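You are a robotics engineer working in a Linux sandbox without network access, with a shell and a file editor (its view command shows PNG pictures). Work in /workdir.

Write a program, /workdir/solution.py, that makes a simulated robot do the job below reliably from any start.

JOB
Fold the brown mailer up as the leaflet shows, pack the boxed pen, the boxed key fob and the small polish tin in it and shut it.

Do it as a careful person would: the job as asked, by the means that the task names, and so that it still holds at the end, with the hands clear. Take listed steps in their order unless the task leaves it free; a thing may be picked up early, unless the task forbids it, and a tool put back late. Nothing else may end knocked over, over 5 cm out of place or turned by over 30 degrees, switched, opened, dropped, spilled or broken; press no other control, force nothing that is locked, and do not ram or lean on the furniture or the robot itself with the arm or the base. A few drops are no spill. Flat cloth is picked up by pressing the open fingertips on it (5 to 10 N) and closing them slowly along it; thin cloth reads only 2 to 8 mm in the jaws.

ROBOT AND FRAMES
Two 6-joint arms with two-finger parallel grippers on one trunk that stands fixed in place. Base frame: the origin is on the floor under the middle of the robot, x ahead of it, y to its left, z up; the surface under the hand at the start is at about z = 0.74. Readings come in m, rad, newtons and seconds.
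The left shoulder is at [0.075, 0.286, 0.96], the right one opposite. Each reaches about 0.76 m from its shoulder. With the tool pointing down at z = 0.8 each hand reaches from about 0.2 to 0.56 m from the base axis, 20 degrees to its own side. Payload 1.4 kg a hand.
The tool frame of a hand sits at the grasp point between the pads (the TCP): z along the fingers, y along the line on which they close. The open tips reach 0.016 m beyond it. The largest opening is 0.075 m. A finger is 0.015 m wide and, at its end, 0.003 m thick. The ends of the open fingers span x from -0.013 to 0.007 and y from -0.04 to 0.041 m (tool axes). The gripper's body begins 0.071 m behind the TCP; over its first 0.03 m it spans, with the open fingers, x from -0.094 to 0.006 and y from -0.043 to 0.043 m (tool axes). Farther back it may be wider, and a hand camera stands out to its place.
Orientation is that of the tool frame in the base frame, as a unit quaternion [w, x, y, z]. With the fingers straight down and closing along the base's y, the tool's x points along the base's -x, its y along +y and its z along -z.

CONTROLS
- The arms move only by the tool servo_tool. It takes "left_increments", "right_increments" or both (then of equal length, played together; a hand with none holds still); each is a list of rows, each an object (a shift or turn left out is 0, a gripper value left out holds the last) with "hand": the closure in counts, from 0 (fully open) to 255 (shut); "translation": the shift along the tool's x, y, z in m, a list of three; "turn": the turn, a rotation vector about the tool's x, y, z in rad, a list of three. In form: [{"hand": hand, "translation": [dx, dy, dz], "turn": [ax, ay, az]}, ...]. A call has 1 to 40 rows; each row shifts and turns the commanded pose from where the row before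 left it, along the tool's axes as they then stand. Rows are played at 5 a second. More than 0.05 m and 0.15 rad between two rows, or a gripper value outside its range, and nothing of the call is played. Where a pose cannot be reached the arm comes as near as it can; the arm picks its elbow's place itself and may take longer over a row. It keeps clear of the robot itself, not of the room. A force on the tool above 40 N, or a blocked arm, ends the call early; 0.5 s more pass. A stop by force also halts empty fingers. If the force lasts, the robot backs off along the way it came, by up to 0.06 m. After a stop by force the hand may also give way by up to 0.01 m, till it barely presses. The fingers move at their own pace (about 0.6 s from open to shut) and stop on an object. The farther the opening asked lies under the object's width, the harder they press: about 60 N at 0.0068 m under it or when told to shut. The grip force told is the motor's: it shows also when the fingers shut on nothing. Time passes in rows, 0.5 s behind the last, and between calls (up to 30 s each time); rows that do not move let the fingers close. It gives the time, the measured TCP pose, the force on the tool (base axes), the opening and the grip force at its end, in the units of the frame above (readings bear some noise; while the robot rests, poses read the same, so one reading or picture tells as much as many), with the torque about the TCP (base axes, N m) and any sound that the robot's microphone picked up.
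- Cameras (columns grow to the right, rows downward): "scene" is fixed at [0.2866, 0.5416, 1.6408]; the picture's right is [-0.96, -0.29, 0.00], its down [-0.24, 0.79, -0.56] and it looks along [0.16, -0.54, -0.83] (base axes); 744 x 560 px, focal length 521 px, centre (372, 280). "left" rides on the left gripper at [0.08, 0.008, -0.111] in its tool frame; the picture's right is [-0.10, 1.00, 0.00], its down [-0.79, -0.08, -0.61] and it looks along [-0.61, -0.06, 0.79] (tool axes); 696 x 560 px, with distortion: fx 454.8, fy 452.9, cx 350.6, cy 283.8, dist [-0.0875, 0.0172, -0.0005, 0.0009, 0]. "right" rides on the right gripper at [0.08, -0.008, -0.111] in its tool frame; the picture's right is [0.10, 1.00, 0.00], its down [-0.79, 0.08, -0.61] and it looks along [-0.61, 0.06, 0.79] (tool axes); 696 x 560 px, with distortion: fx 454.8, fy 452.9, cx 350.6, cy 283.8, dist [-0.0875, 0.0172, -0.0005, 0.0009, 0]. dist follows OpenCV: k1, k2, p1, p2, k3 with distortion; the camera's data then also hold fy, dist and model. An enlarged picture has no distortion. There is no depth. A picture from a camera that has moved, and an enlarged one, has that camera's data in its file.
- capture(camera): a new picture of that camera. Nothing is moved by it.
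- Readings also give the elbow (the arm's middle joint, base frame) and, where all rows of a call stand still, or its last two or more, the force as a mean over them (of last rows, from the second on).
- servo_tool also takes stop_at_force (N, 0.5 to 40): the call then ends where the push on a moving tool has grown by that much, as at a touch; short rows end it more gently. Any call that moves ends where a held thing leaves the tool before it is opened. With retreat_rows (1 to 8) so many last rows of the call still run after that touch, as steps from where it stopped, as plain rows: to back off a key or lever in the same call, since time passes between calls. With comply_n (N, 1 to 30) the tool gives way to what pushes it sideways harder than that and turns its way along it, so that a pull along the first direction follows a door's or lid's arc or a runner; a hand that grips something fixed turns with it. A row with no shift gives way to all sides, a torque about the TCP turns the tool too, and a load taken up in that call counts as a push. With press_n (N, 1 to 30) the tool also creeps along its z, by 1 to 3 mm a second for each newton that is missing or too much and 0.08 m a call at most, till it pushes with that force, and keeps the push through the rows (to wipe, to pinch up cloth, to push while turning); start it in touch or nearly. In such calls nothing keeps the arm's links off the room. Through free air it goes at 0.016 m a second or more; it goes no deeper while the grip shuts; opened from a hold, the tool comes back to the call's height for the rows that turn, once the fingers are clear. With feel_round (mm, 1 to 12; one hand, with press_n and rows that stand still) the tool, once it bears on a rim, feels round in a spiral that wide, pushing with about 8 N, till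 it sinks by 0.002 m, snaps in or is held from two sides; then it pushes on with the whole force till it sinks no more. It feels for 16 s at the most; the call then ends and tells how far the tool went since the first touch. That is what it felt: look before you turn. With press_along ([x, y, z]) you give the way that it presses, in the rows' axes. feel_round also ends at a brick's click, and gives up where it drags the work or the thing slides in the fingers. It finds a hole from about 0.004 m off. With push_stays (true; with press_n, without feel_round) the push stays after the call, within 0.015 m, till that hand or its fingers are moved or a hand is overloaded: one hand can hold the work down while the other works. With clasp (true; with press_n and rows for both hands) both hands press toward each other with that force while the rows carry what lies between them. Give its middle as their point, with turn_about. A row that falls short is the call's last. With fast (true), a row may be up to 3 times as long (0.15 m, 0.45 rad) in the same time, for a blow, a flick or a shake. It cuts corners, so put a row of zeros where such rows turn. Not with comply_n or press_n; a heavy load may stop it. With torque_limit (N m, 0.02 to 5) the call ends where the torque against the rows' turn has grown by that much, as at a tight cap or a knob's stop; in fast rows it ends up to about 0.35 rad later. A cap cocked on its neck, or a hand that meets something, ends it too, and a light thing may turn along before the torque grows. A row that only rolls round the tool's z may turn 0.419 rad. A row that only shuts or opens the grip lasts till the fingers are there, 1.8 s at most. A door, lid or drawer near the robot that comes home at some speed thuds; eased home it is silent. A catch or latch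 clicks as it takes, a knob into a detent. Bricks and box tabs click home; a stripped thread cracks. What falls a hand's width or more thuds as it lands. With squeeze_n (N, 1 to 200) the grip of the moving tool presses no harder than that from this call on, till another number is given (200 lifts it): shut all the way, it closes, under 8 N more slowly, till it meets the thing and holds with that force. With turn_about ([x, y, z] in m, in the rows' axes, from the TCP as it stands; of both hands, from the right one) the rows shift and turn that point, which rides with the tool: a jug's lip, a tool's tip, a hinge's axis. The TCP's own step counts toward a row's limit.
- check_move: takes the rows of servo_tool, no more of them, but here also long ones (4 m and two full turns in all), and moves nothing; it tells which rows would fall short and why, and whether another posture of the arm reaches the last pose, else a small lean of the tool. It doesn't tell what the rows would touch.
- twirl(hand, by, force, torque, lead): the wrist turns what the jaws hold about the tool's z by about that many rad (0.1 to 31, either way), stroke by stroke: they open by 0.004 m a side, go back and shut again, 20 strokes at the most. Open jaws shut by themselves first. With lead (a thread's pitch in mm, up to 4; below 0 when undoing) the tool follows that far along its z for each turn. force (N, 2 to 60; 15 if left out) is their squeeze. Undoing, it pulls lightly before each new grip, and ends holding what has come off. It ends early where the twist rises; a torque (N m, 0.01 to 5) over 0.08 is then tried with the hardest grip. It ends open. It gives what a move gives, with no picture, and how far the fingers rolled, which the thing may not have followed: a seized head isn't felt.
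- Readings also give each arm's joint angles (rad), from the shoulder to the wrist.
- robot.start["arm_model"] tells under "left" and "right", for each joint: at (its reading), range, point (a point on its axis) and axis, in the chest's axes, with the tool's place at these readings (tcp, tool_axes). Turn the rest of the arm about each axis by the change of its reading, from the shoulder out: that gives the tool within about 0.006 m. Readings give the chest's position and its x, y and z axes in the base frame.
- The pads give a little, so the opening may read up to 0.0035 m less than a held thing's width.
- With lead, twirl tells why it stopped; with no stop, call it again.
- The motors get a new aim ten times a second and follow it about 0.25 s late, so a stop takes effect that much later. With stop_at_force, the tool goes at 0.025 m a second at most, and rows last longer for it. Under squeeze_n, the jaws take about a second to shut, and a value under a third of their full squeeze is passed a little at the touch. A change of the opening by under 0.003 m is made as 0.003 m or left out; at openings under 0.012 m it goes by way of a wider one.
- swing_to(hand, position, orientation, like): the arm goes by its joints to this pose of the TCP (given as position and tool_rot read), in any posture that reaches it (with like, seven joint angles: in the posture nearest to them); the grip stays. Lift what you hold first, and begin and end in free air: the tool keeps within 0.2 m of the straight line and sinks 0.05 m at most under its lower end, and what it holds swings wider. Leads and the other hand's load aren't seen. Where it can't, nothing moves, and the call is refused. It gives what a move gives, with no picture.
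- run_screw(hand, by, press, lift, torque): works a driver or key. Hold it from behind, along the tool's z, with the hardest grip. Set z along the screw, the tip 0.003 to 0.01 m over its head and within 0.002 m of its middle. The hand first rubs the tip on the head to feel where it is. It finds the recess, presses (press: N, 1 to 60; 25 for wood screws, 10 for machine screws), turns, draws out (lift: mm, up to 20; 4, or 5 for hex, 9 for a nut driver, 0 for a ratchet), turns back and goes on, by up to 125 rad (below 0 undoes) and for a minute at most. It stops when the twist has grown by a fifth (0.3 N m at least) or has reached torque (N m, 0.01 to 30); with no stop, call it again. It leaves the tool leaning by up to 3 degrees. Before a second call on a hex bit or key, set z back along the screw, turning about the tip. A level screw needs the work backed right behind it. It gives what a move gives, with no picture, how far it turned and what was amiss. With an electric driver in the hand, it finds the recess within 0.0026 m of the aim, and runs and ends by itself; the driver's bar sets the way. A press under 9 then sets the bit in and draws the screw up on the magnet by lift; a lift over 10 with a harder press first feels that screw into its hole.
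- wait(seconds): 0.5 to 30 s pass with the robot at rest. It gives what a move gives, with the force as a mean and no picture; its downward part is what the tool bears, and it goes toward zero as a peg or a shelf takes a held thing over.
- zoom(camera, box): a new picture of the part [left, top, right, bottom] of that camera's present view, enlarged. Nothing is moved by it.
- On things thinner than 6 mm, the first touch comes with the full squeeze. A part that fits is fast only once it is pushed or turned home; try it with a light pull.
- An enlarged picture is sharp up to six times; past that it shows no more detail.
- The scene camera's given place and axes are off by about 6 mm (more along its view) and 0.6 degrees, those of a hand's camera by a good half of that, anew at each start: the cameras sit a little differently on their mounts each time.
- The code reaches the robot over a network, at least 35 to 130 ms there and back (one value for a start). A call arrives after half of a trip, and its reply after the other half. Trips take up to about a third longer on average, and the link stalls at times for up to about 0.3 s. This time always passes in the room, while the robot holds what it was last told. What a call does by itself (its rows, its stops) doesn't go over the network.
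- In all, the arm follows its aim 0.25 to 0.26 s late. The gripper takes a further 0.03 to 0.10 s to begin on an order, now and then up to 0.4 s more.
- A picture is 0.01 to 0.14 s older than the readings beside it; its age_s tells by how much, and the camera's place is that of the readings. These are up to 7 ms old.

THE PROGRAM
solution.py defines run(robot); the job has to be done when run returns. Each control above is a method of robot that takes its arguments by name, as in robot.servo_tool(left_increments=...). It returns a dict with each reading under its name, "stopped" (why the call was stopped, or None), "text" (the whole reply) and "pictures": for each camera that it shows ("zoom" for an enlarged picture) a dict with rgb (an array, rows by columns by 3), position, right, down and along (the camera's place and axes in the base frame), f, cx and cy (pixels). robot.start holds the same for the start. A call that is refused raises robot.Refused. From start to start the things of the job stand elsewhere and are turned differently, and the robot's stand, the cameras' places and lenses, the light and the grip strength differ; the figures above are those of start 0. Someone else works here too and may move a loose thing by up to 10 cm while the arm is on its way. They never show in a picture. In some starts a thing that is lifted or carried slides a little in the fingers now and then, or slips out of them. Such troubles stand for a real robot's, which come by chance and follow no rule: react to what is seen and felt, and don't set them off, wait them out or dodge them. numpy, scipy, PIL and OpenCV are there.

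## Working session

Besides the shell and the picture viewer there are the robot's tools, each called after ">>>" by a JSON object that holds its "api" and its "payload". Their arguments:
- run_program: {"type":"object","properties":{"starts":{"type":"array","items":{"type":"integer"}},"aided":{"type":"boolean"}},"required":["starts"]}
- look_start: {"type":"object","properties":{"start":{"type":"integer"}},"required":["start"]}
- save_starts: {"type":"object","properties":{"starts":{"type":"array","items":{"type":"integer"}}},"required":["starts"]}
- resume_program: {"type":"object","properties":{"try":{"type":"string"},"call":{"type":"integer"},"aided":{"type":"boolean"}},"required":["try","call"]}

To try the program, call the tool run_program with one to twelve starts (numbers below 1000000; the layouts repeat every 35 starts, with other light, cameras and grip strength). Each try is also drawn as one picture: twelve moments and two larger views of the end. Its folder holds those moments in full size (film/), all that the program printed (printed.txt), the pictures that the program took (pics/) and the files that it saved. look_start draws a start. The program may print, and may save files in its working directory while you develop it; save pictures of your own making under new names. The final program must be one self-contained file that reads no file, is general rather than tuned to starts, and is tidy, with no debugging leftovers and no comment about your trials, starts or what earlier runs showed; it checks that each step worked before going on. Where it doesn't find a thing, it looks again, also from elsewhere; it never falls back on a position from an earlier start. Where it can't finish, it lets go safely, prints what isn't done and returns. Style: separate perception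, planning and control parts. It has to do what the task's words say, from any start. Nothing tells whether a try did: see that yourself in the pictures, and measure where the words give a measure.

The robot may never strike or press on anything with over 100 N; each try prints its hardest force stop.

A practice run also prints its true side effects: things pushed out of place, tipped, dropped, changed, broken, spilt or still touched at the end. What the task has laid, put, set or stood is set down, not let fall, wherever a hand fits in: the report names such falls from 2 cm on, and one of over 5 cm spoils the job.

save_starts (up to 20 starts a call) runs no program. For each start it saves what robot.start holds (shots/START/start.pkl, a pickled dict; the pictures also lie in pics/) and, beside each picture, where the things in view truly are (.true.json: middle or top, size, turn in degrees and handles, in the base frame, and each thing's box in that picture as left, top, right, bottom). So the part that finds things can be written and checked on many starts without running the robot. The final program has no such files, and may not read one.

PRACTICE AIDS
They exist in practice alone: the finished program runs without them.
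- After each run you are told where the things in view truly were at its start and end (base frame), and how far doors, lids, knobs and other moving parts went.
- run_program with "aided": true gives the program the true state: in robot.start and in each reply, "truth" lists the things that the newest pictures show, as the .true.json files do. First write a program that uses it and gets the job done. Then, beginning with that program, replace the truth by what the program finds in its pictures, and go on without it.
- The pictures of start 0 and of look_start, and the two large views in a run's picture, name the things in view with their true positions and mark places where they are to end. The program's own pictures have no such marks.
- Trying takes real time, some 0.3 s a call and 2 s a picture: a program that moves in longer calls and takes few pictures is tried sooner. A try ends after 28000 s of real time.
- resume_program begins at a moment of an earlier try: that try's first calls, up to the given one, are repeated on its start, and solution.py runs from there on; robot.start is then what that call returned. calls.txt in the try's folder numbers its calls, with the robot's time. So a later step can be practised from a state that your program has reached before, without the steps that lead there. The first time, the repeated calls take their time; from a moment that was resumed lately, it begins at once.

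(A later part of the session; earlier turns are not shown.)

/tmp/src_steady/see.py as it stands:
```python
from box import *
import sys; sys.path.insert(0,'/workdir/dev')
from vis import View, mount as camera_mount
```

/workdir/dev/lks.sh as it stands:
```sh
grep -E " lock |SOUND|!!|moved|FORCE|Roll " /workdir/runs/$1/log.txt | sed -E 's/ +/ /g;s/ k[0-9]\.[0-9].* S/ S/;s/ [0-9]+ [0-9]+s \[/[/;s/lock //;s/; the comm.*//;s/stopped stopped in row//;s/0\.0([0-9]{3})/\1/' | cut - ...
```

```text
truly, parts that move: brown mailer right outer wall turns from 90 (shut) to 0 (open) degrees: 0 at the start, 0 to 0 on the way, 0 at the end; brown mailer right wall top turns from 90 (shut) to 0 (open) degrees: 0 at the start, 0 to 0 on the way, 0 at the end; brown mailer right front ear turns from 90 (shut) to 0 (open) degrees: -0 at the start, -0 to -0 on the way, -0 at the end; brown mailer right back ear turns from 90 (shut) to 0 (open) degrees: 0 at the start, 0 to 0 on the way, 0 at the end; brown mailer right inner wall turns from 90 (shut) to 0 (open) degrees: 0 at the start, 0 to 0 on the way, 0 at the end; brown mailer front wall turns from 90 (shut) to 0 (open) degrees: 0 at the start, 0 to 0 on the way, 0 at the end; brown mailer back wall turns from 90 (shut) to 0 (open) degrees: -0 at the start, -0 to -0 on the way, -0 at the end; brown mailer right lid wing turns from 90 (shut) to 0 (open) degrees: 0 at the start, 0 to 0 on the way, 0 at the end
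Stopped: could not find the tin. Not done: fold up the back wall, fold up the back wall, lift the front wall, fold up the front wall, fold in the right back ear, fold in the right front ear, fold in the left back ear, fold in the left front ear, fold up the right wall, fold up the left wall, roll the right inner wall over, roll the left inner wall over, fold the right lid wing, fold the left lid wing, fold the tuck flap, pack the pen, pack the fob, pack the tin, tuck the flap in, shut the lid fully.

start 26: the program ran to its end; ended at 2396 s after 1191 calls; force stops 1, the hardest at 69 N; side effects: none; picture: runs/107_start26/film.png
truly, at the start (base frame, m): brown mailer middle [0.482, 0.155, 0.741], turned -136.0 degrees; boxed pen middle [0.507, -0.309, 0.766], turned 95.0 degrees; brown mailer inside top [0.485, 0.152, 0.743], turned -136.0 degrees; boxed key fob middle [0.481, -0.237, 0.766], turned 95.0 degrees; small polish tin middle [0.611, -0.232, 0.766], turned 95.0 degrees; brown mailer right front ear middle [0.324, 0.136, 0.741], turned to -0.0 degrees (shut 90.0, open 0.0); brown mailer right outer wall middle [0.381, 0.059, 0.741], turned to 0.0 degrees (shut 90.0, open 0.0); brown mailer right wall top middle [0.353, 0.032, 0.741], turned to 0.0 degrees (shut 90.0, open 0.0); brown mailer right inner wall middle [0.326, 0.006, 0.741], turned to 0.0 degrees (shut 90.0, open 0.0); brown mailer front wall middle [0.415, 0.225, 0.741], turned to 0.0 degrees (shut 90.0, open 0.0); brown mailer right back ear middle [0.456, -0.002, 0.741], turned to 0.0 degrees (shut 90.0, open 0.0); order board middle [0.534, -0.269, 0.749], turned 95.0 degrees; brown mailer back wall middle [0.549, 0.085, 0.741], turned to -0.0 degrees (shut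 90.0, open 0.0); brown mailer right lid wing middle [0.529, -0.066, 0.741], turned to 0.0 degrees (shut 90.0, open 0.0); brown mailer left front ear middle [0.508, 0.312, 0.741], turned to -0.0 degrees (shut 90.0, open 0.0); brown mailer left outer wall middle [0.582, 0.251, 0.741], turned to 0.0 degrees (shut 90.0, open 0.0)
truly, at the end (base frame, m): brown mailer middle [0.405, 0.115, 0.741], turned -61.0 degrees; order board middle [0.534, -0.269, 0.749], turned 95.0 degrees; brown mailer left wall top middle [0.357, 0.203, 0.813], turned to 83.1 degrees (shut 90.0, open 0.0); brown mailer left outer wall middle [0.355, 0.206, 0.777], turned to 89.7 degrees (shut 90.0, open 0.0); brown mailer left inner wall middle [0.359, 0.199, 0.778], turned to 96.3 degrees (shut 90.0, open 0.0); brown mailer left lid wing middle [0.364, 0.194, 0.784], turned to 95.8 degrees (shut 90.0, open 0.0); brown mailer left front ear middle [0.327, 0.186, 0.776], turned to 89.6 degrees (shut 90.0, open 0.0)
truly, parts that move: brown mailer right front ear turns from 90 (shut) to 0 (open) degrees: -0 at the start, -6.9 to 158.3 on the way, 89.6 at the end; brown mailer right outer wall turns from 90 (shut) to 0 (open) degrees: 0 at the start, 0 to 90.4 on the way, 89.8 at the end; brown mailer right wall top turns from 90 (shut) to 0 (open) degrees: 0 at the start, 0 to 80.1 on the way, 73.5 at the end; brown mailer right inner wall turns from 90 (shut) to 0 (open) degrees: 0 at the start, 0 to 123.8 on the way, 105.7 at the end; brown mailer front wall turns from 90 (shut) to 0 (open) degrees: 0 at the start, 0 to 140.4 on the way, 89.4 at the end; brown mailer right back ear turns from 90 (shut) to 0 (open) degrees: 0 at the start, -9.4 to 151 on the way, 89.6 at the end; brown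 mailer back wall turns from 90 (shut) to 0 (open) degrees: -0 at the start, -0 to 94.4 on the way, 90.7 at the end; brown mailer right lid wing turns from 90 (shut) to 0 (open) degrees: 0 at the start, 0 to 172 on the way, 96 at the end

start 27: the program ran to its end; ended at 2291 s after 1236 calls; force stops 0; side effects: none; picture: runs/107_start27/film.png
truly, at the start (base frame, m): brown mailer middle [0.419, 0.303, 0.741], turned -106.0 degrees; boxed pen middle [0.507, -0.167, 0.766], turned 62.0 degrees; brown mailer inside top [0.423, 0.302, 0.743], turned -106.0 degrees; boxed key fob middle [0.524, -0.092, 0.766], turned 62.0 degrees; small polish tin middle [0.635, -0.159, 0.766], turned 62.0 degrees; brown mailer right front ear middle [0.292, 0.207, 0.741], turned to -0.0 degrees (shut 90.0, open 0.0); brown mailer right wall top middle [0.37, 0.132, 0.741], turned to 0.0 degrees (shut 90.0, open 0.0); brown mailer right inner wall middle [0.359, 0.096, 0.741], turned to 0.0 degrees (shut 90.0, open 0.0); brown mailer right outer wall middle [0.381, 0.17, 0.741], turned to 0.0 degrees (shut 90.0, open 0.0); brown mailer front wall middle [0.326, 0.33, 0.741], turned to 0.0 degrees (shut 90.0, open 0.0); brown mailer right back ear middle [0.476, 0.154, 0.741], turned to 0.0 degrees (shut 90.0, open 0.0); brown mailer back wall middle [0.513, 0.276, 0.741], turned to -0.0 degrees (shut 90.0, open 0.0); brown mailer right lid wing middle [0.571, 0.135, 0.741], turned to 0.0 degrees (shut 90.0, open 0.0); brown mailer left front ear middle [0.363, 0.452, 0.741], turned to -0.0 degrees (shut 90.0, open 0.0); brown mailer lid middle [0.604, 0.25, 0.741], turned to -0.0 degrees (shut 90.0, open 0.0); brown mailer left outer wall middle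 [0.458, 0.437, 0.741], turned to 0.0 degrees (shut 90.0, open 0.0)
truly, at the end (base frame, m): brown mailer middle [0.461, 0.207, 0.741], turned -69.0 degrees; brown mailer left wall top middle [0.425, 0.301, 0.813], turned to 81.6 degrees (shut 90.0, open 0.0); brown mailer left outer wall middle [0.424, 0.304, 0.777], turned to 89.7 degrees (shut 90.0, open 0.0); brown mailer left front ear middle [0.393, 0.288, 0.776], turned to 89.6 degrees (shut 90.0, open 0.0); brown mailer left inner wall middle [0.427, 0.297, 0.779], turned to 97.8 degrees (shut 90.0, open 0.0); brown mailer left lid wing middle [0.43, 0.291, 0.784], turned to 94.8 degrees (shut 90.0, open 0.0); order board middle [0.551, -0.148, 0.749], turned 62.0 degrees; brown mailer lid middle [0.462, 0.207, 0.81], turned to 91.5 degrees (shut 90.0, open 0.0)
truly, parts that move: brown mailer right front ear turns from 90 (shut) to 0 (open) degrees: -0 at the start, -13.5 to 158.5 on the way, 89.6 at the end; brown mailer right wall top turns from 90 (shut) to 0 (open) degrees: 0 at the start, 0 to 81 on the way, 75 at the end; brown mailer right inner wall turns from 90 (shut) to 0 (open) degrees: 0 at the start, 0 to 123.7 on the way, 104.2 at the end; brown mailer right outer wall turns from 90 (shut) to 0 (open) degrees: 0 at the start, 0 to 90.4 on the way, 89.8 at the end; brown mailer front wall turns from 90 (shut) to 0 (open) degrees: 0 at the start, 0 to 143.9 on the way, 89.7 at the end; brown mailer right back ear turns from 90 (shut) to 0 (open) degrees: 0 at the start, -8.7 to 151.9 on the way, 89.6 at the end; brown mailer back wall turns from 90 (shut) to 0 (open) degrees: -0 at the start, -0 to 92.2 on the way, 90.7 at the end; brown mailer right lid wing turns from 90 (shut) to 0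 (open) degrees: 0 at the start, 0 to 172 on the way, 96.5 at the end

start 28: the program ran to its end; ended at 2583 s after 1268 calls; force stops 0; side effects: none; picture: runs/107_start28/film.png
truly, at the start (base frame, m): brown mailer middle [0.34, 0.178, 0.741], turned -59.0 degrees; boxed pen middle [0.48, -0.18, 0.766], turned 81.0 degrees; brown mailer inside top [0.343, 0.18, 0.743], turned -59.0 degrees; boxed key fob middle [0.471, -0.103, 0.766], turned 81.0 degrees; small polish tin middle [0.598, -0.13, 0.766], turned 81.0 degrees; brown mailer front wall middle [0.257, 0.127, 0.741], turned to 0.0 degrees (shut 90.0, open 0.0); brown mailer right front ear middle [0.324, 0.019, 0.741], turned to -0.0 degrees (shut 90.0, open 0.0); brown mailer left front ear middle [0.192, 0.237, 0.741], turned to -0.0 degrees (shut 90.0, open 0.0); brown mailer right outer wall middle [0.412, 0.059, 0.741], turned to 0.0 degrees (shut 90.0, open 0.0); brown mailer left outer wall middle [0.268, 0.296, 0.741], turned to 0.0 degrees (shut 90.0, open 0.0); brown mailer right wall top middle [0.432, 0.026, 0.741], turned to 0.0 degrees (shut 90.0, open 0.0); brown mailer back wall middle [0.423, 0.228, 0.741], turned to -0.0 degrees (shut 90.0, open 0.0); brown mailer left wall top middle [0.247, 0.33, 0.741], turned to 0.0 degrees (shut 90.0, open 0.0); brown mailer right inner wall middle [0.452, -0.007, 0.741], turned to 0.0 degrees (shut 90.0, open 0.0); brown mailer right back ear middle [0.488, 0.118, 0.741], turned to 0.0 degrees (shut 90.0, open 0.0); brown mailer left back ear middle [0.355, 0.336, 0.741], turned to 0.0 degrees (shut 90.0, open 0.0)
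truly, at the end (base frame, m): brown mailer middle [0.419, 0.17, 0.741], turned -69.0 degrees; brown mailer left wall top middle [0.383, 0.264, 0.813], turned to 83.6 degrees (shut 90.0, open 0.0); order board middle [0.515, -0.148, 0.749], turned 81.0 degrees; brown mailer left outer wall middle [0.382, 0.267, 0.777], turned to 89.6 degrees (shut 90.0, open 0.0); brown mailer left inner wall middle [0.385, 0.261, 0.778], turned to 95.7 degrees (shut 90.0, open 0.0); brown mailer left lid wing middle [0.388, 0.254, 0.784], turned to 96.9 degrees (shut 90.0, open 0.0)
truly, parts that move: brown mailer front wall turns from 90 (shut) to 0 (open) degrees: 0 at the start, 0 to 140.4 on the way, 89.3 at the end; brown mailer right front ear turns from 90 (shut) to 0 (open) degrees: -0 at the start, -7.1 to 151.6 on the way, 89.6 at the end; brown mailer left front ear turns from 90 (shut) to 0 (open) degrees: -0 at the start, -7 to 158 on the way, 89.5 at the end; brown mailer right outer wall turns from 90 (shut) to 0 (open) degrees: 0 at the start, 0 to 90.4 on the way, 89.8 at the end; brown mailer left outer wall turns from 90 (shut) to 0 (open) degrees: 0 at the start, 0 to 90.3 on the way, 89.6 at the end; brown mailer right wall top turns from 90 (shut) to 0 (open) degrees: 0 at the start, -0.1 to 80.2 on the way, 72.8 at the end; brown mailer back wall turns from 90 (shut) to 0 (open) degrees: -0 at the start, -0 to 92.2 on the way, 91 at the end; brown mailer left wall top turns from 90 (shut) to 0 (open) degrees: 0 at the start, 0 to 98.4 on the way, 83.6 at the end

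start 29: the program ran to its end; ended at 2436 s after 1118 calls; force stops 1, the hardest at 78 N; side effects: none; picture: runs/107_start29/film.png
truly, at the start (base frame, m): brown mailer middle [0.373, 0.203, 0.741], turned -77.0 degrees; boxed pen middle [0.478, -0.275, 0.766], turned 88.0 degrees; brown mailer inside top [0.377, 0.204, 0.743], turned -77.0 degrees; boxed key fob middle [0.461, -0.2, 0.766], turned 88.0 degrees; small polish tin middle [0.59, -0.213, 0.766], turned 88.0 degrees; brown mailer front wall middle [0.278, 0.182, 0.741], turned to 0.0 degrees (shut 90.0, open 0.0); brown mailer right front ear middle [0.308, 0.057, 0.741], turned to -0.0 degrees (shut 90.0, open 0.0); brown mailer right outer wall middle [0.403, 0.067, 0.741], turned to 0.0 degrees (shut 90.0, open 0.0); brown mailer left front ear middle [0.251, 0.306, 0.741], turned to -0.0 degrees (shut 90.0, open 0.0); brown mailer right wall top middle [0.412, 0.029, 0.741], turned to 0.0 degrees (shut 90.0, open 0.0); brown mailer back wall middle [0.468, 0.224, 0.741], turned to -0.0 degrees (shut 90.0, open 0.0); brown mailer left outer wall middle [0.342, 0.338, 0.741], turned to 0.0 degrees (shut 90.0, open 0.0); brown mailer right back ear middle [0.494, 0.1, 0.741], turned to 0.0 degrees (shut 90.0, open 0.0); brown mailer right inner wall middle [0.42, -0.008, 0.741], turned to 0.0 degrees (shut 90.0, open 0.0); brown mailer left wall top middle [0.334, 0.376, 0.741], turned to 0.0 degrees (shut 90.0, open 0.0); brown mailer left back ear middle [0.438, 0.348, 0.741], turned to 0.0 degrees (shut 90.0, open 0.0)
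truly, at the end (base frame, m): brown mailer middle [0.304, 0.126, 0.803], turned -119.0 degrees; boxed pen middle [0.478, -0.275, 0.766], turned 88.0 degrees; brown mailer inside top [0.305, 0.125, 0.799], turned -119.0 degrees; boxed key fob middle [0.461, -0.2, 0.766], turned 88.0 degrees; small polish tin middle [0.59, -0.213, 0.766], turned 88.0 degrees; order board middle [0.509, -0.239, 0.749], turned 88.0 degrees; brown mailer left wall top middle [0.41, 0.264, 0.804], turned to 27.7 degrees (shut 90.0, open 0.0); brown mailer left inner wall middle [0.447, 0.272, 0.805], turned to 2.9 degrees (shut 90.0, open 0.0); brown mailer left outer wall middle [0.38, 0.24, 0.803], turned to 19.1 degrees (shut 90.0, open 0.0); brown mailer left front ear middle [0.384, 0.201, 0.839], turned to 80.0 degrees (shut 90.0, open 0.0); brown mailer right lid wing middle [0.363, -0.043, 0.749], turned to -0.1 degrees (shut 90.0, open 0.0)
truly, parts that move: brown mailer front wall turns from 90 (shut) to 0 (open) degrees: 0 at the start, 0 to 143.5 on the way, 88.7 at the end; brown mailer right front ear turns from 90 (shut) to 0 (open) degrees: -0 at the start, -13 to 162.4 on the way, 89.6 at the end; brown mailer right outer wall turns from 90 (shut) to 0 (open) degrees: 0 at the start, 0 to 90.6 on the way, 89.8 at the end; brown mailer left front ear turns from 90 (shut) to 0 (open) degrees: -0 at the start, -12.9 to 154.3 on the way, 80 at the end; brown mailer right wall top turns from 90 (shut) to 0 (open) degrees: 0 at the start, -0.2 to 80.4 on the way, 72.2 at the end; brown mailer back wall turns from 90 (shut) to 0 (open) degrees: -0 at the start, -0 to 93.8 on the way, 87.9 at the end; brown mailer left outer wall turns from 90 (shut) to 0 (open) degrees: 0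 at the start, 0 to 71.6 on the way, 19.1 at the end; brown mailer right back ear turns from 90 (shut) to 0 (open) degrees: 0 at the start, -9.7 to 152 on the way, 89.6 at the end
Stopped: could not roll the left inner wall over; could not make out the mailer in the pictures. Not done: roll the left inner wall over, fold the right lid wing, fold the left lid wing, fold the tuck flap, pack the pen, pack the fob, pack the tin, tuck the flap in, shut the lid fully.

start 30: the program ran to its end; ended at 1878 s after 932 calls; force stops 0; side effects: none; picture: runs/107_start30/film.png
truly, at the start (base frame, m): brown mailer middle [0.386, 0.178, 0.741], turned -93.0 degrees; boxed pen middle [0.603, -0.232, 0.766], turned -105.0 degrees; brown mailer inside top [0.39, 0.177, 0.743], turned -93.0 degrees; boxed key fob middle [0.603, -0.309, 0.766], turned -105.0 degrees; small polish tin middle [0.479, -0.267, 0.766], turned -105.0 degrees; brown mailer right front ear middle [0.283, 0.056, 0.741], turned to -0.0 degrees (shut 90.0, open 0.0); brown mailer right outer wall middle [0.378, 0.039, 0.741], turned to 0.0 degrees (shut 90.0, open 0.0); brown mailer front wall middle [0.29, 0.183, 0.741], turned to 0.0 degrees (shut 90.0, open 0.0); brown mailer right wall top middle [0.375, 0.0, 0.741], turned to 0.0 degrees (shut 90.0, open 0.0); brown mailer right inner wall middle [0.373, -0.038, 0.741], turned to 0.0 degrees (shut 90.0, open 0.0); brown mailer right back ear middle [0.474, 0.044, 0.741], turned to 0.0 degrees (shut 90.0, open 0.0); brown mailer back wall middle [0.483, 0.172, 0.741], turned to -0.0 degrees (shut 90.0, open 0.0); brown mailer left front ear middle [0.298, 0.311, 0.741], turned to -0.0 degrees (shut 90.0, open 0.0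); brown mailer left outer wall middle [0.395, 0.316, 0.741], turned to 0.0 degrees (shut 90.0, open 0.0); brown mailer right lid wing middle [0.571, 0.047, 0.741], turned to 0.0 degrees (shut 90.0, open 0.0); brown mailer left back ear middle [0.489, 0.299, 0.741], turned to 0.0 degrees (shut 90.0, open 0.0)
truly, at the end (base frame, m): brown mailer middle [0.463, 0.276, 0.741], turned -91.0 degrees; boxed pen middle [0.603, -0.232, 0.766], turned -105.0 degrees; brown mailer inside top [0.467, 0.276, 0.743], turned -91.0 degrees; boxed key fob middle [0.603, -0.309, 0.766], turned -105.0 degrees; small polish tin middle [0.479, -0.267, 0.766], turned -105.0 degrees; brown mailer left front ear middle [0.412, 0.383, 0.785], turned to 79.5 degrees (shut 90.0, open 0.0); brown mailer left inner wall middle [0.468, 0.492, 0.742], turned to 0.0 degrees (shut 90.0, open 0.0); brown mailer left wall top middle [0.467, 0.454, 0.742], turned to -0.0 degrees (shut 90.0, open 0.0); brown mailer left outer wall middle [0.466, 0.415, 0.742], turned to 0.0 degrees (shut 90.0, open 0.0); order board middle [0.564, -0.26, 0.749], turned -105.0 degrees; brown mailer left lid wing middle [0.562, 0.392, 0.868], turned to 1.2 degrees (shut 90.0, open 0.0); brown mailer left back ear middle [0.513, 0.379, 0.783], turned to 81.5 degrees (shut 90.0, open 0.0); brown mailer front wall middle [0.385, 0.278, 0.772], turned to 61.5 degrees (shut 90.0, open 0.0); brown mailer tuck flap middle [0.576, 0.273, 0.957], turned to -0.6 degrees (shut 90.0, open 0.0); brown mailer lid middle [0.56, 0.274, 0.867], turned to 9.7 degrees (shut 90.0, open 0.0); brown mailer back wall middle [0.537, 0.274, 0.775], turned to 69.9 degrees (shut 90.0, open 0.0)
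truly, parts that move: brown mailer right front ear turns from 90 (shut) to 0 (open) degrees: -0 at the start, -11.2 to 162.1 on the way, 83.8 at the end; brown mailer right outer wall turns from 90 (shut) to 0 (open) degrees: 0 at the start, -3.2 to 87.3 on the way, 46.4 at the end; brown mailer front wall turns from 90 (shut) to 0 (open) degrees: 0 at the start, 0 to 142.8 on the way, 61.5 at the end; brown mailer right wall top turns from 90 (shut) to 0 (open) degrees: 0 at the start, -0.2 to 41.5 on the way, 17.9 at the end; brown mailer right inner wall turns from 90 (shut) to 0 (open) degrees: 0 at the start, -0.1 to 16.3 on the way, 4.3 at the end; brown mailer right back ear turns from 90 (shut) to 0 (open) degrees: 0 at the start, -9.9 to 145.3 on the way, 74 at the end; brown mailer back wall turns from 90 (shut) to 0 (open) degrees: -0 at the start, -0 to 94.5 on the way, 69.9 at the end; brown mailer left front ear turns from 90 (shut) to 0 (open) degrees: -0 at the start, -11.2 to 157.4 on the way, 79.5 at the end
Stopped: could not fold up the left wall; stopped in row 6 (right hand): the arm was blocked (hand on something outside); the commanded pose is now the measured one. Not done: fold up the left wall, roll the right inner wall over, roll the left inner wall over, fold the right lid wing, fold the left lid wing, fold the tuck flap, pack the pen, pack the fob, pack the tin, tuck the flap in, shut the lid fully.

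start 31: the program ran to its end; ended at 160 s after 62 calls; force stops 0; side effects: none; picture: runs/107_start31/film.png
truly, at the start (base frame, m): brown mailer middle [0.384, 0.146, 0.741], turned -104.0 degrees; boxed pen middle [0.434, -0.366, 0.766], turned 138.0 degrees; brown mailer inside top [0.388, 0.146, 0.743], turned -104.0 degrees; boxed key fob middle [0.365, -0.331, 0.766], turned 138.0 degrees; small polish tin middle [0.457, -0.239, 0.766], turned 138.0 degrees; order board middle [0.426, -0.319, 0.749], turned 138.0 degrees; brown mailer right front ear middle [0.261, 0.045, 0.741], turned to -0.0 degrees (shut 90.0, open 0.0); brown mailer right outer wall middle [0.352, 0.011, 0.741], turned to 0.0 degrees (shut 90.0, open 0.0); brown mailer front wall middle [0.29, 0.169, 0.741], turned to 0.0 degrees (shut 90.0, open 0.0); brown mailer right wall top middle [0.343, -0.026, 0.741], turned to 0.0 degrees (shut 90.0, open 0.0); brown mailer right inner wall middle [0.334, -0.064, 0.741], turned to 0.0 degrees (shut 90.0, open 0.0); brown mailer right back ear middle [0.447, 0.0, 0.741], turned to 0.0 degrees (shut 90.0, open 0.0); brown mailer back wall middle [0.479, 0.124, 0.741], turned to -0.0 degrees (shut 90.0, open 0.0); brown mailer left front ear middle [0.321, 0.293, 0.741], turned to -0.0 degrees (shut 90.0, open 0.0); brown mailer left outer wall middle [0.417, 0.282, 0.741], turned to 0.0 degrees (shut 90.0, open 0.0); brown mailer right lid wing middle [0.544, -0.014, 0.741], turned to 0.0 degrees (shut 90.0, open 0.0)
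truly, at the end (base frame, m): brown mailer middle [0.384, 0.146, 0.741], turned -104.0 degrees; boxed pen middle [0.434, -0.366, 0.766], turned 138.0 degrees; brown mailer inside top [0.388, 0.146, 0.743], turned -104.0 degrees; boxed key fob middle [0.365, -0.331, 0.766], turned 138.0 degrees; small polish tin middle [0.457, -0.239, 0.766], turned 138.0 degrees; order board middle [0.426, -0.319, 0.749], turned 138.0 degrees; brown mailer left inner wall middle [0.435, 0.357, 0.741], turned to 0.0 degrees (shut 90.0, open 0.0); brown mailer left front ear middle [0.321, 0.293, 0.741], turned to -0.0 degrees (shut 90.0, open 0.0); brown mailer left wall top middle [0.426, 0.319, 0.741], turned to 0.0 degrees (shut 90.0, open 0.0); brown mailer left outer wall middle [0.417, 0.282, 0.741], turned to 0.0 degrees (shut 90.0, open 0.0); brown mailer right inner wall middle [0.334, -0.064, 0.741], turned to 0.0 degrees (shut 90.0, open 0.0); brown mailer right wall top middle [0.343, -0.026, 0.741], turned to 0.0 degrees (shut 90.0, open 0.0)
truly, parts that move: brown mailer right front ear turns from 90 (shut) to 0 (open) degrees: -0 at the start, -0 to -0 on the way, -0 at the end; brown mailer right outer wall turns from 90 (shut) to 0 (open) degrees: 0 at the start, 0 to 0 on the way, 0 at the end; brown mailer front wall turns from 90 (shut) to 0 (open) degrees: 0 at the start, 0 to 0 on the way, 0 at the end; brown mailer right wall top turns from 90 (shut) to 0 (open) degrees: 0 at the start, 0 to 0 on the way, 0 at the end; brown mailer right inner wall turns from 90 (shut) to 0 (open) degrees: 0 at the start, 0 to 0 on the way, 0 at the end; brown mailer right back ear turns from 90 (shut) to 0 (open) degrees: 0 at the start, 0 to 0 on the way, 0 at the end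; brown mailer back wall turns from 90 (shut) to 0 (open) degrees: -0 at the start, -0 to -0 on the way, -0 at the end; brown mailer left front ear turns from 90 (shut) to 0 (open) degrees: -0 at the start, -0 to -0 on the way, -0 at the end
Stopped: could not find the pen. Not done: fold up the back wall, fold up the back wall, lift the front wall, fold up the front wall, fold in the right back ear, fold in the right front ear, fold in the left back ear, fold in the left front ear, fold up the right wall, fold up the left wall, roll the right inner wall over, roll the left inner wall over, fold the right lid wing, fold the left lid wing, fold the tuck flap, pack the pen, pack the fob, pack the tin, tuck the flap in, shut the lid fully.

start 32: the program ran to its end; ended at 2297 s after 1163 calls; force stops 0; side effects: small polish tin was let fall 4 cm into its place; picture: runs/107_start32/film.png
truly, at the start (base frame, m): brown mailer middle [0.465, 0.291, 0.741], turned -116.0 degrees; boxed pen middle [0.7, -0.183, 0.766], turned -169.0 degrees; brown mailer inside top [0.469, 0.289, 0.743], turned -116.0 degrees; boxed key fob middle [0.631, -0.217, 0.766], turned -169.0 degrees; small polish tin middle [0.612, -0.088, 0.766], turned -169.0 degrees; brown mailer right front ear middle [0.324, 0.217, 0.741], turned to -0.0 degrees (shut 90.0, open 0.0); brown mailer right wall top middle [0.388, 0.13, 0.741], turned to 0.0 degrees (shut 90.0, open 0.0); brown mailer right outer wall middle [0.405, 0.165, 0.741], turned to 0.0 degrees (shut 90.0, open 0.0); brown mailer right inner wall middle [0.371, 0.096, 0.741], turned to 0.0 degrees (shut 90.0, open 0.0); brown mailer front wall middle [0.378, 0.333, 0.741], turned to 0.0 degrees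 (shut 90.0, open 0.0); brown mailer right back ear middle [0.496, 0.134, 0.741], turned to 0.0 degrees (shut 90.0, open 0.0); brown mailer back wall middle [0.553, 0.248, 0.741], turned to -0.0 degrees (shut 90.0, open 0.0); brown mailer left front ear middle [0.435, 0.447, 0.741], turned to -0.0 degrees (shut 90.0, open 0.0); brown mailer right lid wing middle [0.587, 0.1, 0.741], turned to 0.0 degrees (shut 90.0, open 0.0); brown mailer left outer wall middle [0.526, 0.416, 0.741], turned to 0.0 degrees (shut 90.0, open 0.0); brown mailer lid middle [0.639, 0.207, 0.741], turned to -0.0 degrees (shut 90.0, open 0.0)
truly, at the end (base frame, m): brown mailer middle [0.377, 0.13, 0.741], turned -85.0 degrees; brown mailer left wall top middle [0.367, 0.229, 0.813], turned to 86.9 degrees (shut 90.0, open 0.0); brown mailer left outer wall middle [0.367, 0.233, 0.777], turned to 89.6 degrees (shut 90.0, open 0.0); brown mailer left inner wall middle [0.367, 0.226, 0.778], turned to 92.5 degrees (shut 90.0, open 0.0); brown mailer left lid wing middle [0.369, 0.218, 0.784], turned to 97.4 degrees (shut 90.0, open 0.0); order board middle [0.657, -0.16, 0.749], turned -169.0 degrees
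truly, parts that move: brown mailer right front ear turns from 90 (shut) to 0 (open) degrees: -0 at the start, -6.6 to 160.5 on the way, 89.6 at the end; brown mailer right wall top turns from 90 (shut) to 0 (open) degrees: 0 at the start, 0 to 80.2 on the way, 72.9 at the end; brown mailer right outer wall turns from 90 (shut) to 0 (open) degrees: 0 at the start, 0 to 90.4 on the way, 89.8 at the end; brown mailer right inner wall turns from 90 (shut) to 0 (open) degrees: 0 at the start, 0 to 124.8 on the way, 106.3 at the end; brown mailer front wall turns from 90 (shut) to 0 (open) degrees: 0 at the start, 0 to 139.8 on the way, 89.4 at the end; brown mailer right back ear turns from 90 (shut) to 0 (open) degrees: 0 at the start, -9.8 to 150.6 on the way, 89.6 at the end; brown mailer back wall turns from 90 (shut) to 0 (open) degrees: -0 at the start, -0 to 92.2 on the way, 90.9 at the end; brown mailer left front ear turns from 90 (shut) to 0 (open) degrees: -0 at the start, -6.5 to 160.1 on the way, 89.5 at the end

start 33: the program ran to its end; ended at 2344 s after 1212 calls; force stops 0; side effects: none; picture: runs/107_start33/film.png
truly, at the start (base frame, m): brown mailer middle [0.472, 0.242, 0.741], turned -81.0 degrees; boxed pen middle [0.527, -0.174, 0.766], turned 93.0 degrees; brown mailer inside top [0.476, 0.242, 0.743], turned -81.0 degrees; boxed key fob middle [0.503, -0.101, 0.766], turned 93.0 degrees; small polish tin middle [0.633, -0.101, 0.766], turned 93.0 degrees; brown mailer front wall middle [0.376, 0.226, 0.741], turned to 0.0 degrees (shut 90.0, open 0.0); brown mailer right front ear middle [0.398, 0.1, 0.741], turned to -0.0 degrees (shut 90.0, open 0.0); brown mailer left front ear middle [0.357, 0.352,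 0.741], turned to -0.0 degrees (shut 90.0, open 0.0); brown mailer right outer wall middle [0.494, 0.105, 0.741], turned to 0.0 degrees (shut 90.0, open 0.0); brown mailer right wall top middle [0.5, 0.066, 0.741], turned to 0.0 degrees (shut 90.0, open 0.0); brown mailer left outer wall middle [0.45, 0.379, 0.741], turned to 0.0 degrees (shut 90.0, open 0.0); brown mailer right inner wall middle [0.507, 0.028, 0.741], turned to 0.0 degrees (shut 90.0, open 0.0); brown mailer left wall top middle [0.443, 0.417, 0.741], turned to 0.0 degrees (shut 90.0, open 0.0); brown mailer back wall middle [0.568, 0.257, 0.741], turned to -0.0 degrees (shut 90.0, open 0.0); brown mailer left inner wall middle [0.437, 0.455, 0.741], turned to 0.0 degrees (shut 90.0, open 0.0); brown mailer right back ear middle [0.587, 0.131, 0.741], turned to 0.0 degrees (shut 90.0, open 0.0)
truly, at the end (base frame, m): brown mailer middle [0.409, 0.184, 0.741], turned -75.0 degrees; brown mailer left wall top middle [0.382, 0.281, 0.813], turned to 86.1 degrees (shut 90.0, open 0.0); brown mailer left outer wall middle [0.382, 0.284, 0.777], turned to 89.6 degrees (shut 90.0, open 0.0); brown mailer left inner wall middle [0.383, 0.277, 0.778], turned to 93.4 degrees (shut 90.0, open 0.0); brown mailer left lid wing middle [0.387, 0.27, 0.784], turned to 96.5 degrees (shut 90.0, open 0.0); order board middle [0.555, -0.135, 0.749], turned 93.0 degrees; brown mailer lid middle [0.409, 0.184, 0.81], turned to 91.3 degrees (shut 90.0, open 0.0)
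truly, parts that move: brown mailer front wall turns from 90 (shut) to 0 (open) degrees: 0 at the start, 0 to 144.3 on the way, 89.4 at the end; brown mailer right front ear turns from 90 (shut) to 0 (open) degrees: -0 at the start, -19.2 to 158.3 on the way, 89.6 at the end; brown mailer left front ear turns from 90 (shut) to 0 (open) degrees: -0 at the start, -19.2 to 165.9 on the way, 89.5 at the end; brown mailer right outer wall turns from 90 (shut) to 0 (open) degrees: 0 at the start, -1.2 to 90.4 on the way, 89.8 at the end; brown mailer right wall top turns from 90 (shut) to 0 (open) degrees: 0 at the start, 0 to 82 on the way, 76.6 at the end; brown mailer left outer wall turns from 90 (shut) to 0 (open) degrees: 0 at the start, 0 to 90.3 on the way, 89.6 at the end; brown mailer right inner wall turns from 90 (shut) to 0 (open) degrees: 0 at the start, 0 to 123.9 on the way, 102.7 at the end; brown mailer left wall top turns from 90 (shut) to 0 (open) degrees: 0 at the start, 0 to 98.3 on the way, 86.1 at the end

start 34: the program ran to its end; ended at 2307 s after 1204 calls; force stops 1, the hardest at 83 N; side effects: none; picture: runs/107_start34/film.png
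truly, at the start (base frame, m): brown mailer middle [0.431, 0.085, 0.741], turned -83.0 degrees; boxed pen middle [0.632, -0.293, 0.766], turned 173.0 degrees; brown mailer inside top [0.435, 0.085, 0.743], turned -83.0 degrees; boxed key fob middle [0.556, -0.303, 0.766], turned 173.0 degrees; small polish tin middle [0.578, -0.175, 0.766], turned 173.0 degrees; brown mailer front wall middle [0.335, 0.073, 0.741], turned to 0.0 degrees (shut 90.0, open 0.0); brown mailer right front ear middle [0.351, -0.053, 0.741], turned to -0.0 degrees (shut 90.0, open 0.0); brown mailer left front ear middle [0.32, 0.2, 0.741], turned to -0.0 degrees (shut 90.0, open 0.0); brown mailer right outer wall middle [0.448, -0.053, 0.741], turned to 0.0 degrees (shut 90.0, open 0.0); brown mailer right wall top middle [0.453, -0.092, 0.741], turned to 0.0 degrees (shut 90.0, open 0.0); brown mailer left outer wall middle [0.414, 0.223, 0.741], turned to 0.0 degrees (shut 90.0, open 0.0); brown mailer right inner wall middle [0.457, -0.13, 0.741], turned to 0.0 degrees (shut 90.0, open 0.0); brown mailer left wall top middle [0.409, 0.261, 0.741], turned to 0.0 degrees (shut 90.0, open 0.0); brown mailer back wall middle [0.527, 0.097, 0.741], turned to -0.0 degrees (shut 90.0, open 0.0); brown mailer right back ear middle [0.541, -0.03, 0.741], turned to 0.0 degrees (shut 90.0, open 0.0); brown mailer left inner wall middle [0.404, 0.299, 0.741], turned to 0.0 degrees (shut 90.0, open 0.0)
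truly, at the end (base frame, m): brown mailer middle [0.404, 0.179, 0.741], turned -70.0 degrees; boxed pen middle [0.632, -0.293, 0.766], turned 173.0 degrees; brown mailer inside top [0.408, 0.18, 0.743], turned -70.0 degrees; boxed key fob middle [0.556, -0.303, 0.766], turned 173.0 degrees; small polish tin middle [0.578, -0.175, 0.766], turned 173.0 degrees; brown mailer left lid wing middle [0.434, 0.284, 0.878], turned to 97.7 degrees (shut 90.0, open 0.0); brown mailer left wall top middle [0.37, 0.273, 0.813], turned to 82.4 degrees (shut 90.0, open 0.0); order board middle [0.599, -0.258, 0.749], turned 173.0 degrees; brown mailer left outer wall middle [0.369, 0.276, 0.777], turned to 89.7 degrees (shut 90.0, open 0.0); brown mailer left inner wall middle [0.372, 0.27, 0.778], turned to 97.0 degrees (shut 90.0, open 0.0); brown mailer left front ear middle [0.338, 0.262, 0.776], turned to 89.6 degrees (shut 90.0, open 0.0); brown mailer tuck flap middle [0.493, 0.211, 0.948], turned to 58.7 degrees (shut 90.0, open 0.0); brown mailer lid middle [0.487, 0.209, 0.867], turned to -23.7 degrees (shut 90.0, open 0.0)
truly, parts that move: brown mailer front wall turns from 90 (shut) to 0 (open) degrees: 0 at the start, 0 to 140.5 on the way, 89.5 at the end; brown mailer right front ear turns from 90 (shut) to 0 (open) degrees: -0 at the start, -7.3 to 160.3 on the way, 89.6 at the end; brown mailer left front ear turns from 90 (shut) to 0 (open) degrees: -0 at the start, -7.3 to 156.9 on the way, 89.6 at the end; brown mailer right outer wall turns from 90 (shut) to 0 (open) degrees: 0 at the start, 0 to 90.4 on the way, 89.8 at the end; brown mailer right wall top turns from 90 (shut) to 0 (open) degrees: 0 at the start, 0 to 80.4 on the way, 75.4 at the end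; brown mailer left outer wall turns from 90 (shut) to 0 (open) degrees: 0 at the start, 0 to 90.3 on the way, 89.7 at the end; brown mailer right inner wall turns from 90 (shut) to 0 (open) degrees: 0 at the start, -1.3 to 123.8 on the way, 103.8 at the end; brown mailer left wall top turns from 90 (shut) to 0 (open) degrees: 0 at the start, 0 to 98.3 on the way, 82.4 at the end
Stopped: could not pack the pen; the pen is not where it was. Not done: pack the pen, pack the fob, pack the tin, tuck the flap in, shut the lid fully.
```

```bash
cd /workdir; cp solution.py snap/sol107.py; for s in 23 26 27 28 32 33; do echo "== $s"; awk '/^tuck the flap|^press the mailer|^shut the lid/{p=1} p&&!/confirm/' runs/107_start$s/log.txt | sed -E 's/ +/ /g;s/\[ /[/g' | awk '/^ >/{print " >",$2,"L"$8,"TF"$9;next}{print}' | cut -c1-60 | tr '\n' ';' | cut -c1-260; echo; done; for s in 25 31 34; do echo "== $s"; grep " at \[" runs/107_start$s/log.txt | head -3 | tr '\n' ';'; done; ls runs/107_start25/pics | tail -4; ls -l --time-style=+%H:%M runs/107_start{23,24}/film.png | awk '{print $6}'
```

```text
== 23
tuck the flap in 0.97; > 0.80 L51 TF61;tuck the flap in 1.13; > 0.82 L54 TF58;tuck the flap in 1.15; > 0.82 L54 TF58;tuck the flap in 1.14; > 0.80 L56 TF57;gave up;

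== 26
tuck the flap in 1.04; > 0.75 L92 TF84;press the mailer home 1.46; > 0.80 L93 TF84;

== 27
tuck the flap in 1.05; > 0.78 L87 TF94;press the mailer home 1.36; > 0.77 L86 TF94;press the mailer home 1.35; > 0.77 L86 TF95;shut the lid fully 0.71; > 0.80 L85 TF89;shut the lid fully 0.76; > 0.84 L94 TF82;

== 28
tuck the flap in 1.04; > 0.79 L93 TF84;press the mailer home 1.46; > 0.80 L92 TF84;

== 32
tuck the flap in 1.04; > 0.79 L93 TF83;press the mailer home 1.46; > 0.73 L92 TF84;

== 33
tuck the flap in 1.04; > 0.79 L90 TF126;press the mailer home 1.45; > 0.78 L85 TF121;press the mailer home 1.36; > 0.79 L85 TF118;shut the lid fully -inf; ! the arms find no way; > 0.81 L91 TF85;

== 25
   pen at [ 0.039 -0.427  0.018] False;   fob at [ 0.108 -0.437  0.018] False;== 31
   fob at [ 0.102 -0.449  0.018] False;   tin at [ 0.162 -0.357  0.018] False;== 34
   pen at [ 0.153 -0.398  0.018] False;   fob at [ 0.076 -0.397  0.018] False;   tin at [ 0.119 -0.275  0.018] False;073_left.json
073_left.png
074_right.json
074_right.png
00:00
00:00
```

```bash
cd /workdir; sed -n '/^def find_thing/,$p' src/see.py | grep -v '^$\|"""' | head -9 | cut -c1-150; tail -1 runs/107_start34/log.txt >/dev/null; for s in 29 30; do echo "== $s"; awk -v k=$([ $s = 29 ] && echo "^roll the right" || echo "^fold up the right wall") '$0~k{p=1} p&&!/confirm|lock/' runs/107_start$s/log.txt | sed -E 's/ +/ /g;s/\[ /[/g;s/stopped in row [0-9]+//;s/; the comm.*//;s/(fold up|roll) the //' | awk '/^ >/{print ">",$3,$4,$5;next}{print}' | cut -c1-62 | head -15 | tr '\n' ';' | cut -c1-430; echo; done
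```

```text
def find_thing(views, world, name, middle=TABLE_MIDDLE, reach=TABLE_REACH):
    def support(points):
        if name == 'board':
            return np.zeros(points.shape[:-1])
        board = world.things.get('board')
        return np.where(board.distance(points + Z * 0.005) < 0, BOARD[2], 0.001) if board else np.full(points.shape[:-1], BOARD[2])
    def shape(points):
        distance = slab.distance(points + Z * 0.008)
        return np.maximum(distance, 0.004 - stripe.distance(points + Z * 0.008)) if name == 'pen' else distance
== 29

== 30
awk: fatal: cannot open file `right' for reading: No such file or directory
awk: fatal: cannot open file `the' for reading: No such file or directory
```

```bash
cd /workdir; grep -h "^TABLE_MIDDLE" src/*.py; t(){ awk -v k="$2" '$0~k{p=1} p&&!/confirm| lock/' runs/107_start$1/log.txt | sed -E 's/ +/ /g;s/\[ /[/g;s/stopped in row [0-9]+//;s/; the comm.*//;s/(fold up|roll) the //' | awk '/^ >/{print ">",$3,$4,$5;next}{print}' | cut -c1-58 | head -$3 | tr '\n' ';'; echo; }; t 29 "^roll the right" 9; t 30 "^fold up the left wall" 12; sed -n '/^def find_thing/,$p' src/see.py | tail -2 | cut -c1-110; grep -B3 "cannot get over" src/job.py | cut -c1-135
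```

```text
TABLE_MIDDLE, TABLE_REACH = (0.48, 0.1), (0.31, 0.55)
right inner wall over 0.55;> [42 18 1];bend the lid back -inf drag;> [41 17 9];bend the lid back -inf; ! the arms find no way;> [41 17 9];bend the lid back -inf; ! the arms find no way;
left wall 0.84; !  (right hand): the arm was blocked (hand on something o;> [45 28 -1];left wall 1.00; !  (right hand): the arm was blocked (hand on something o;> [45 28 -1];left wall 0.90; !  (right hand): the arm was blocked (hand on something o;> [45 28 -1];left wall 1.00; !  (right hand): the arm was blocked (hand on something o;> [45 28 -1];
    world.last_score = score
    return shift(Z * support(frame[:3, 3])) @ frame if score > (0.3 if name == 'board' else 0.4) else None
```

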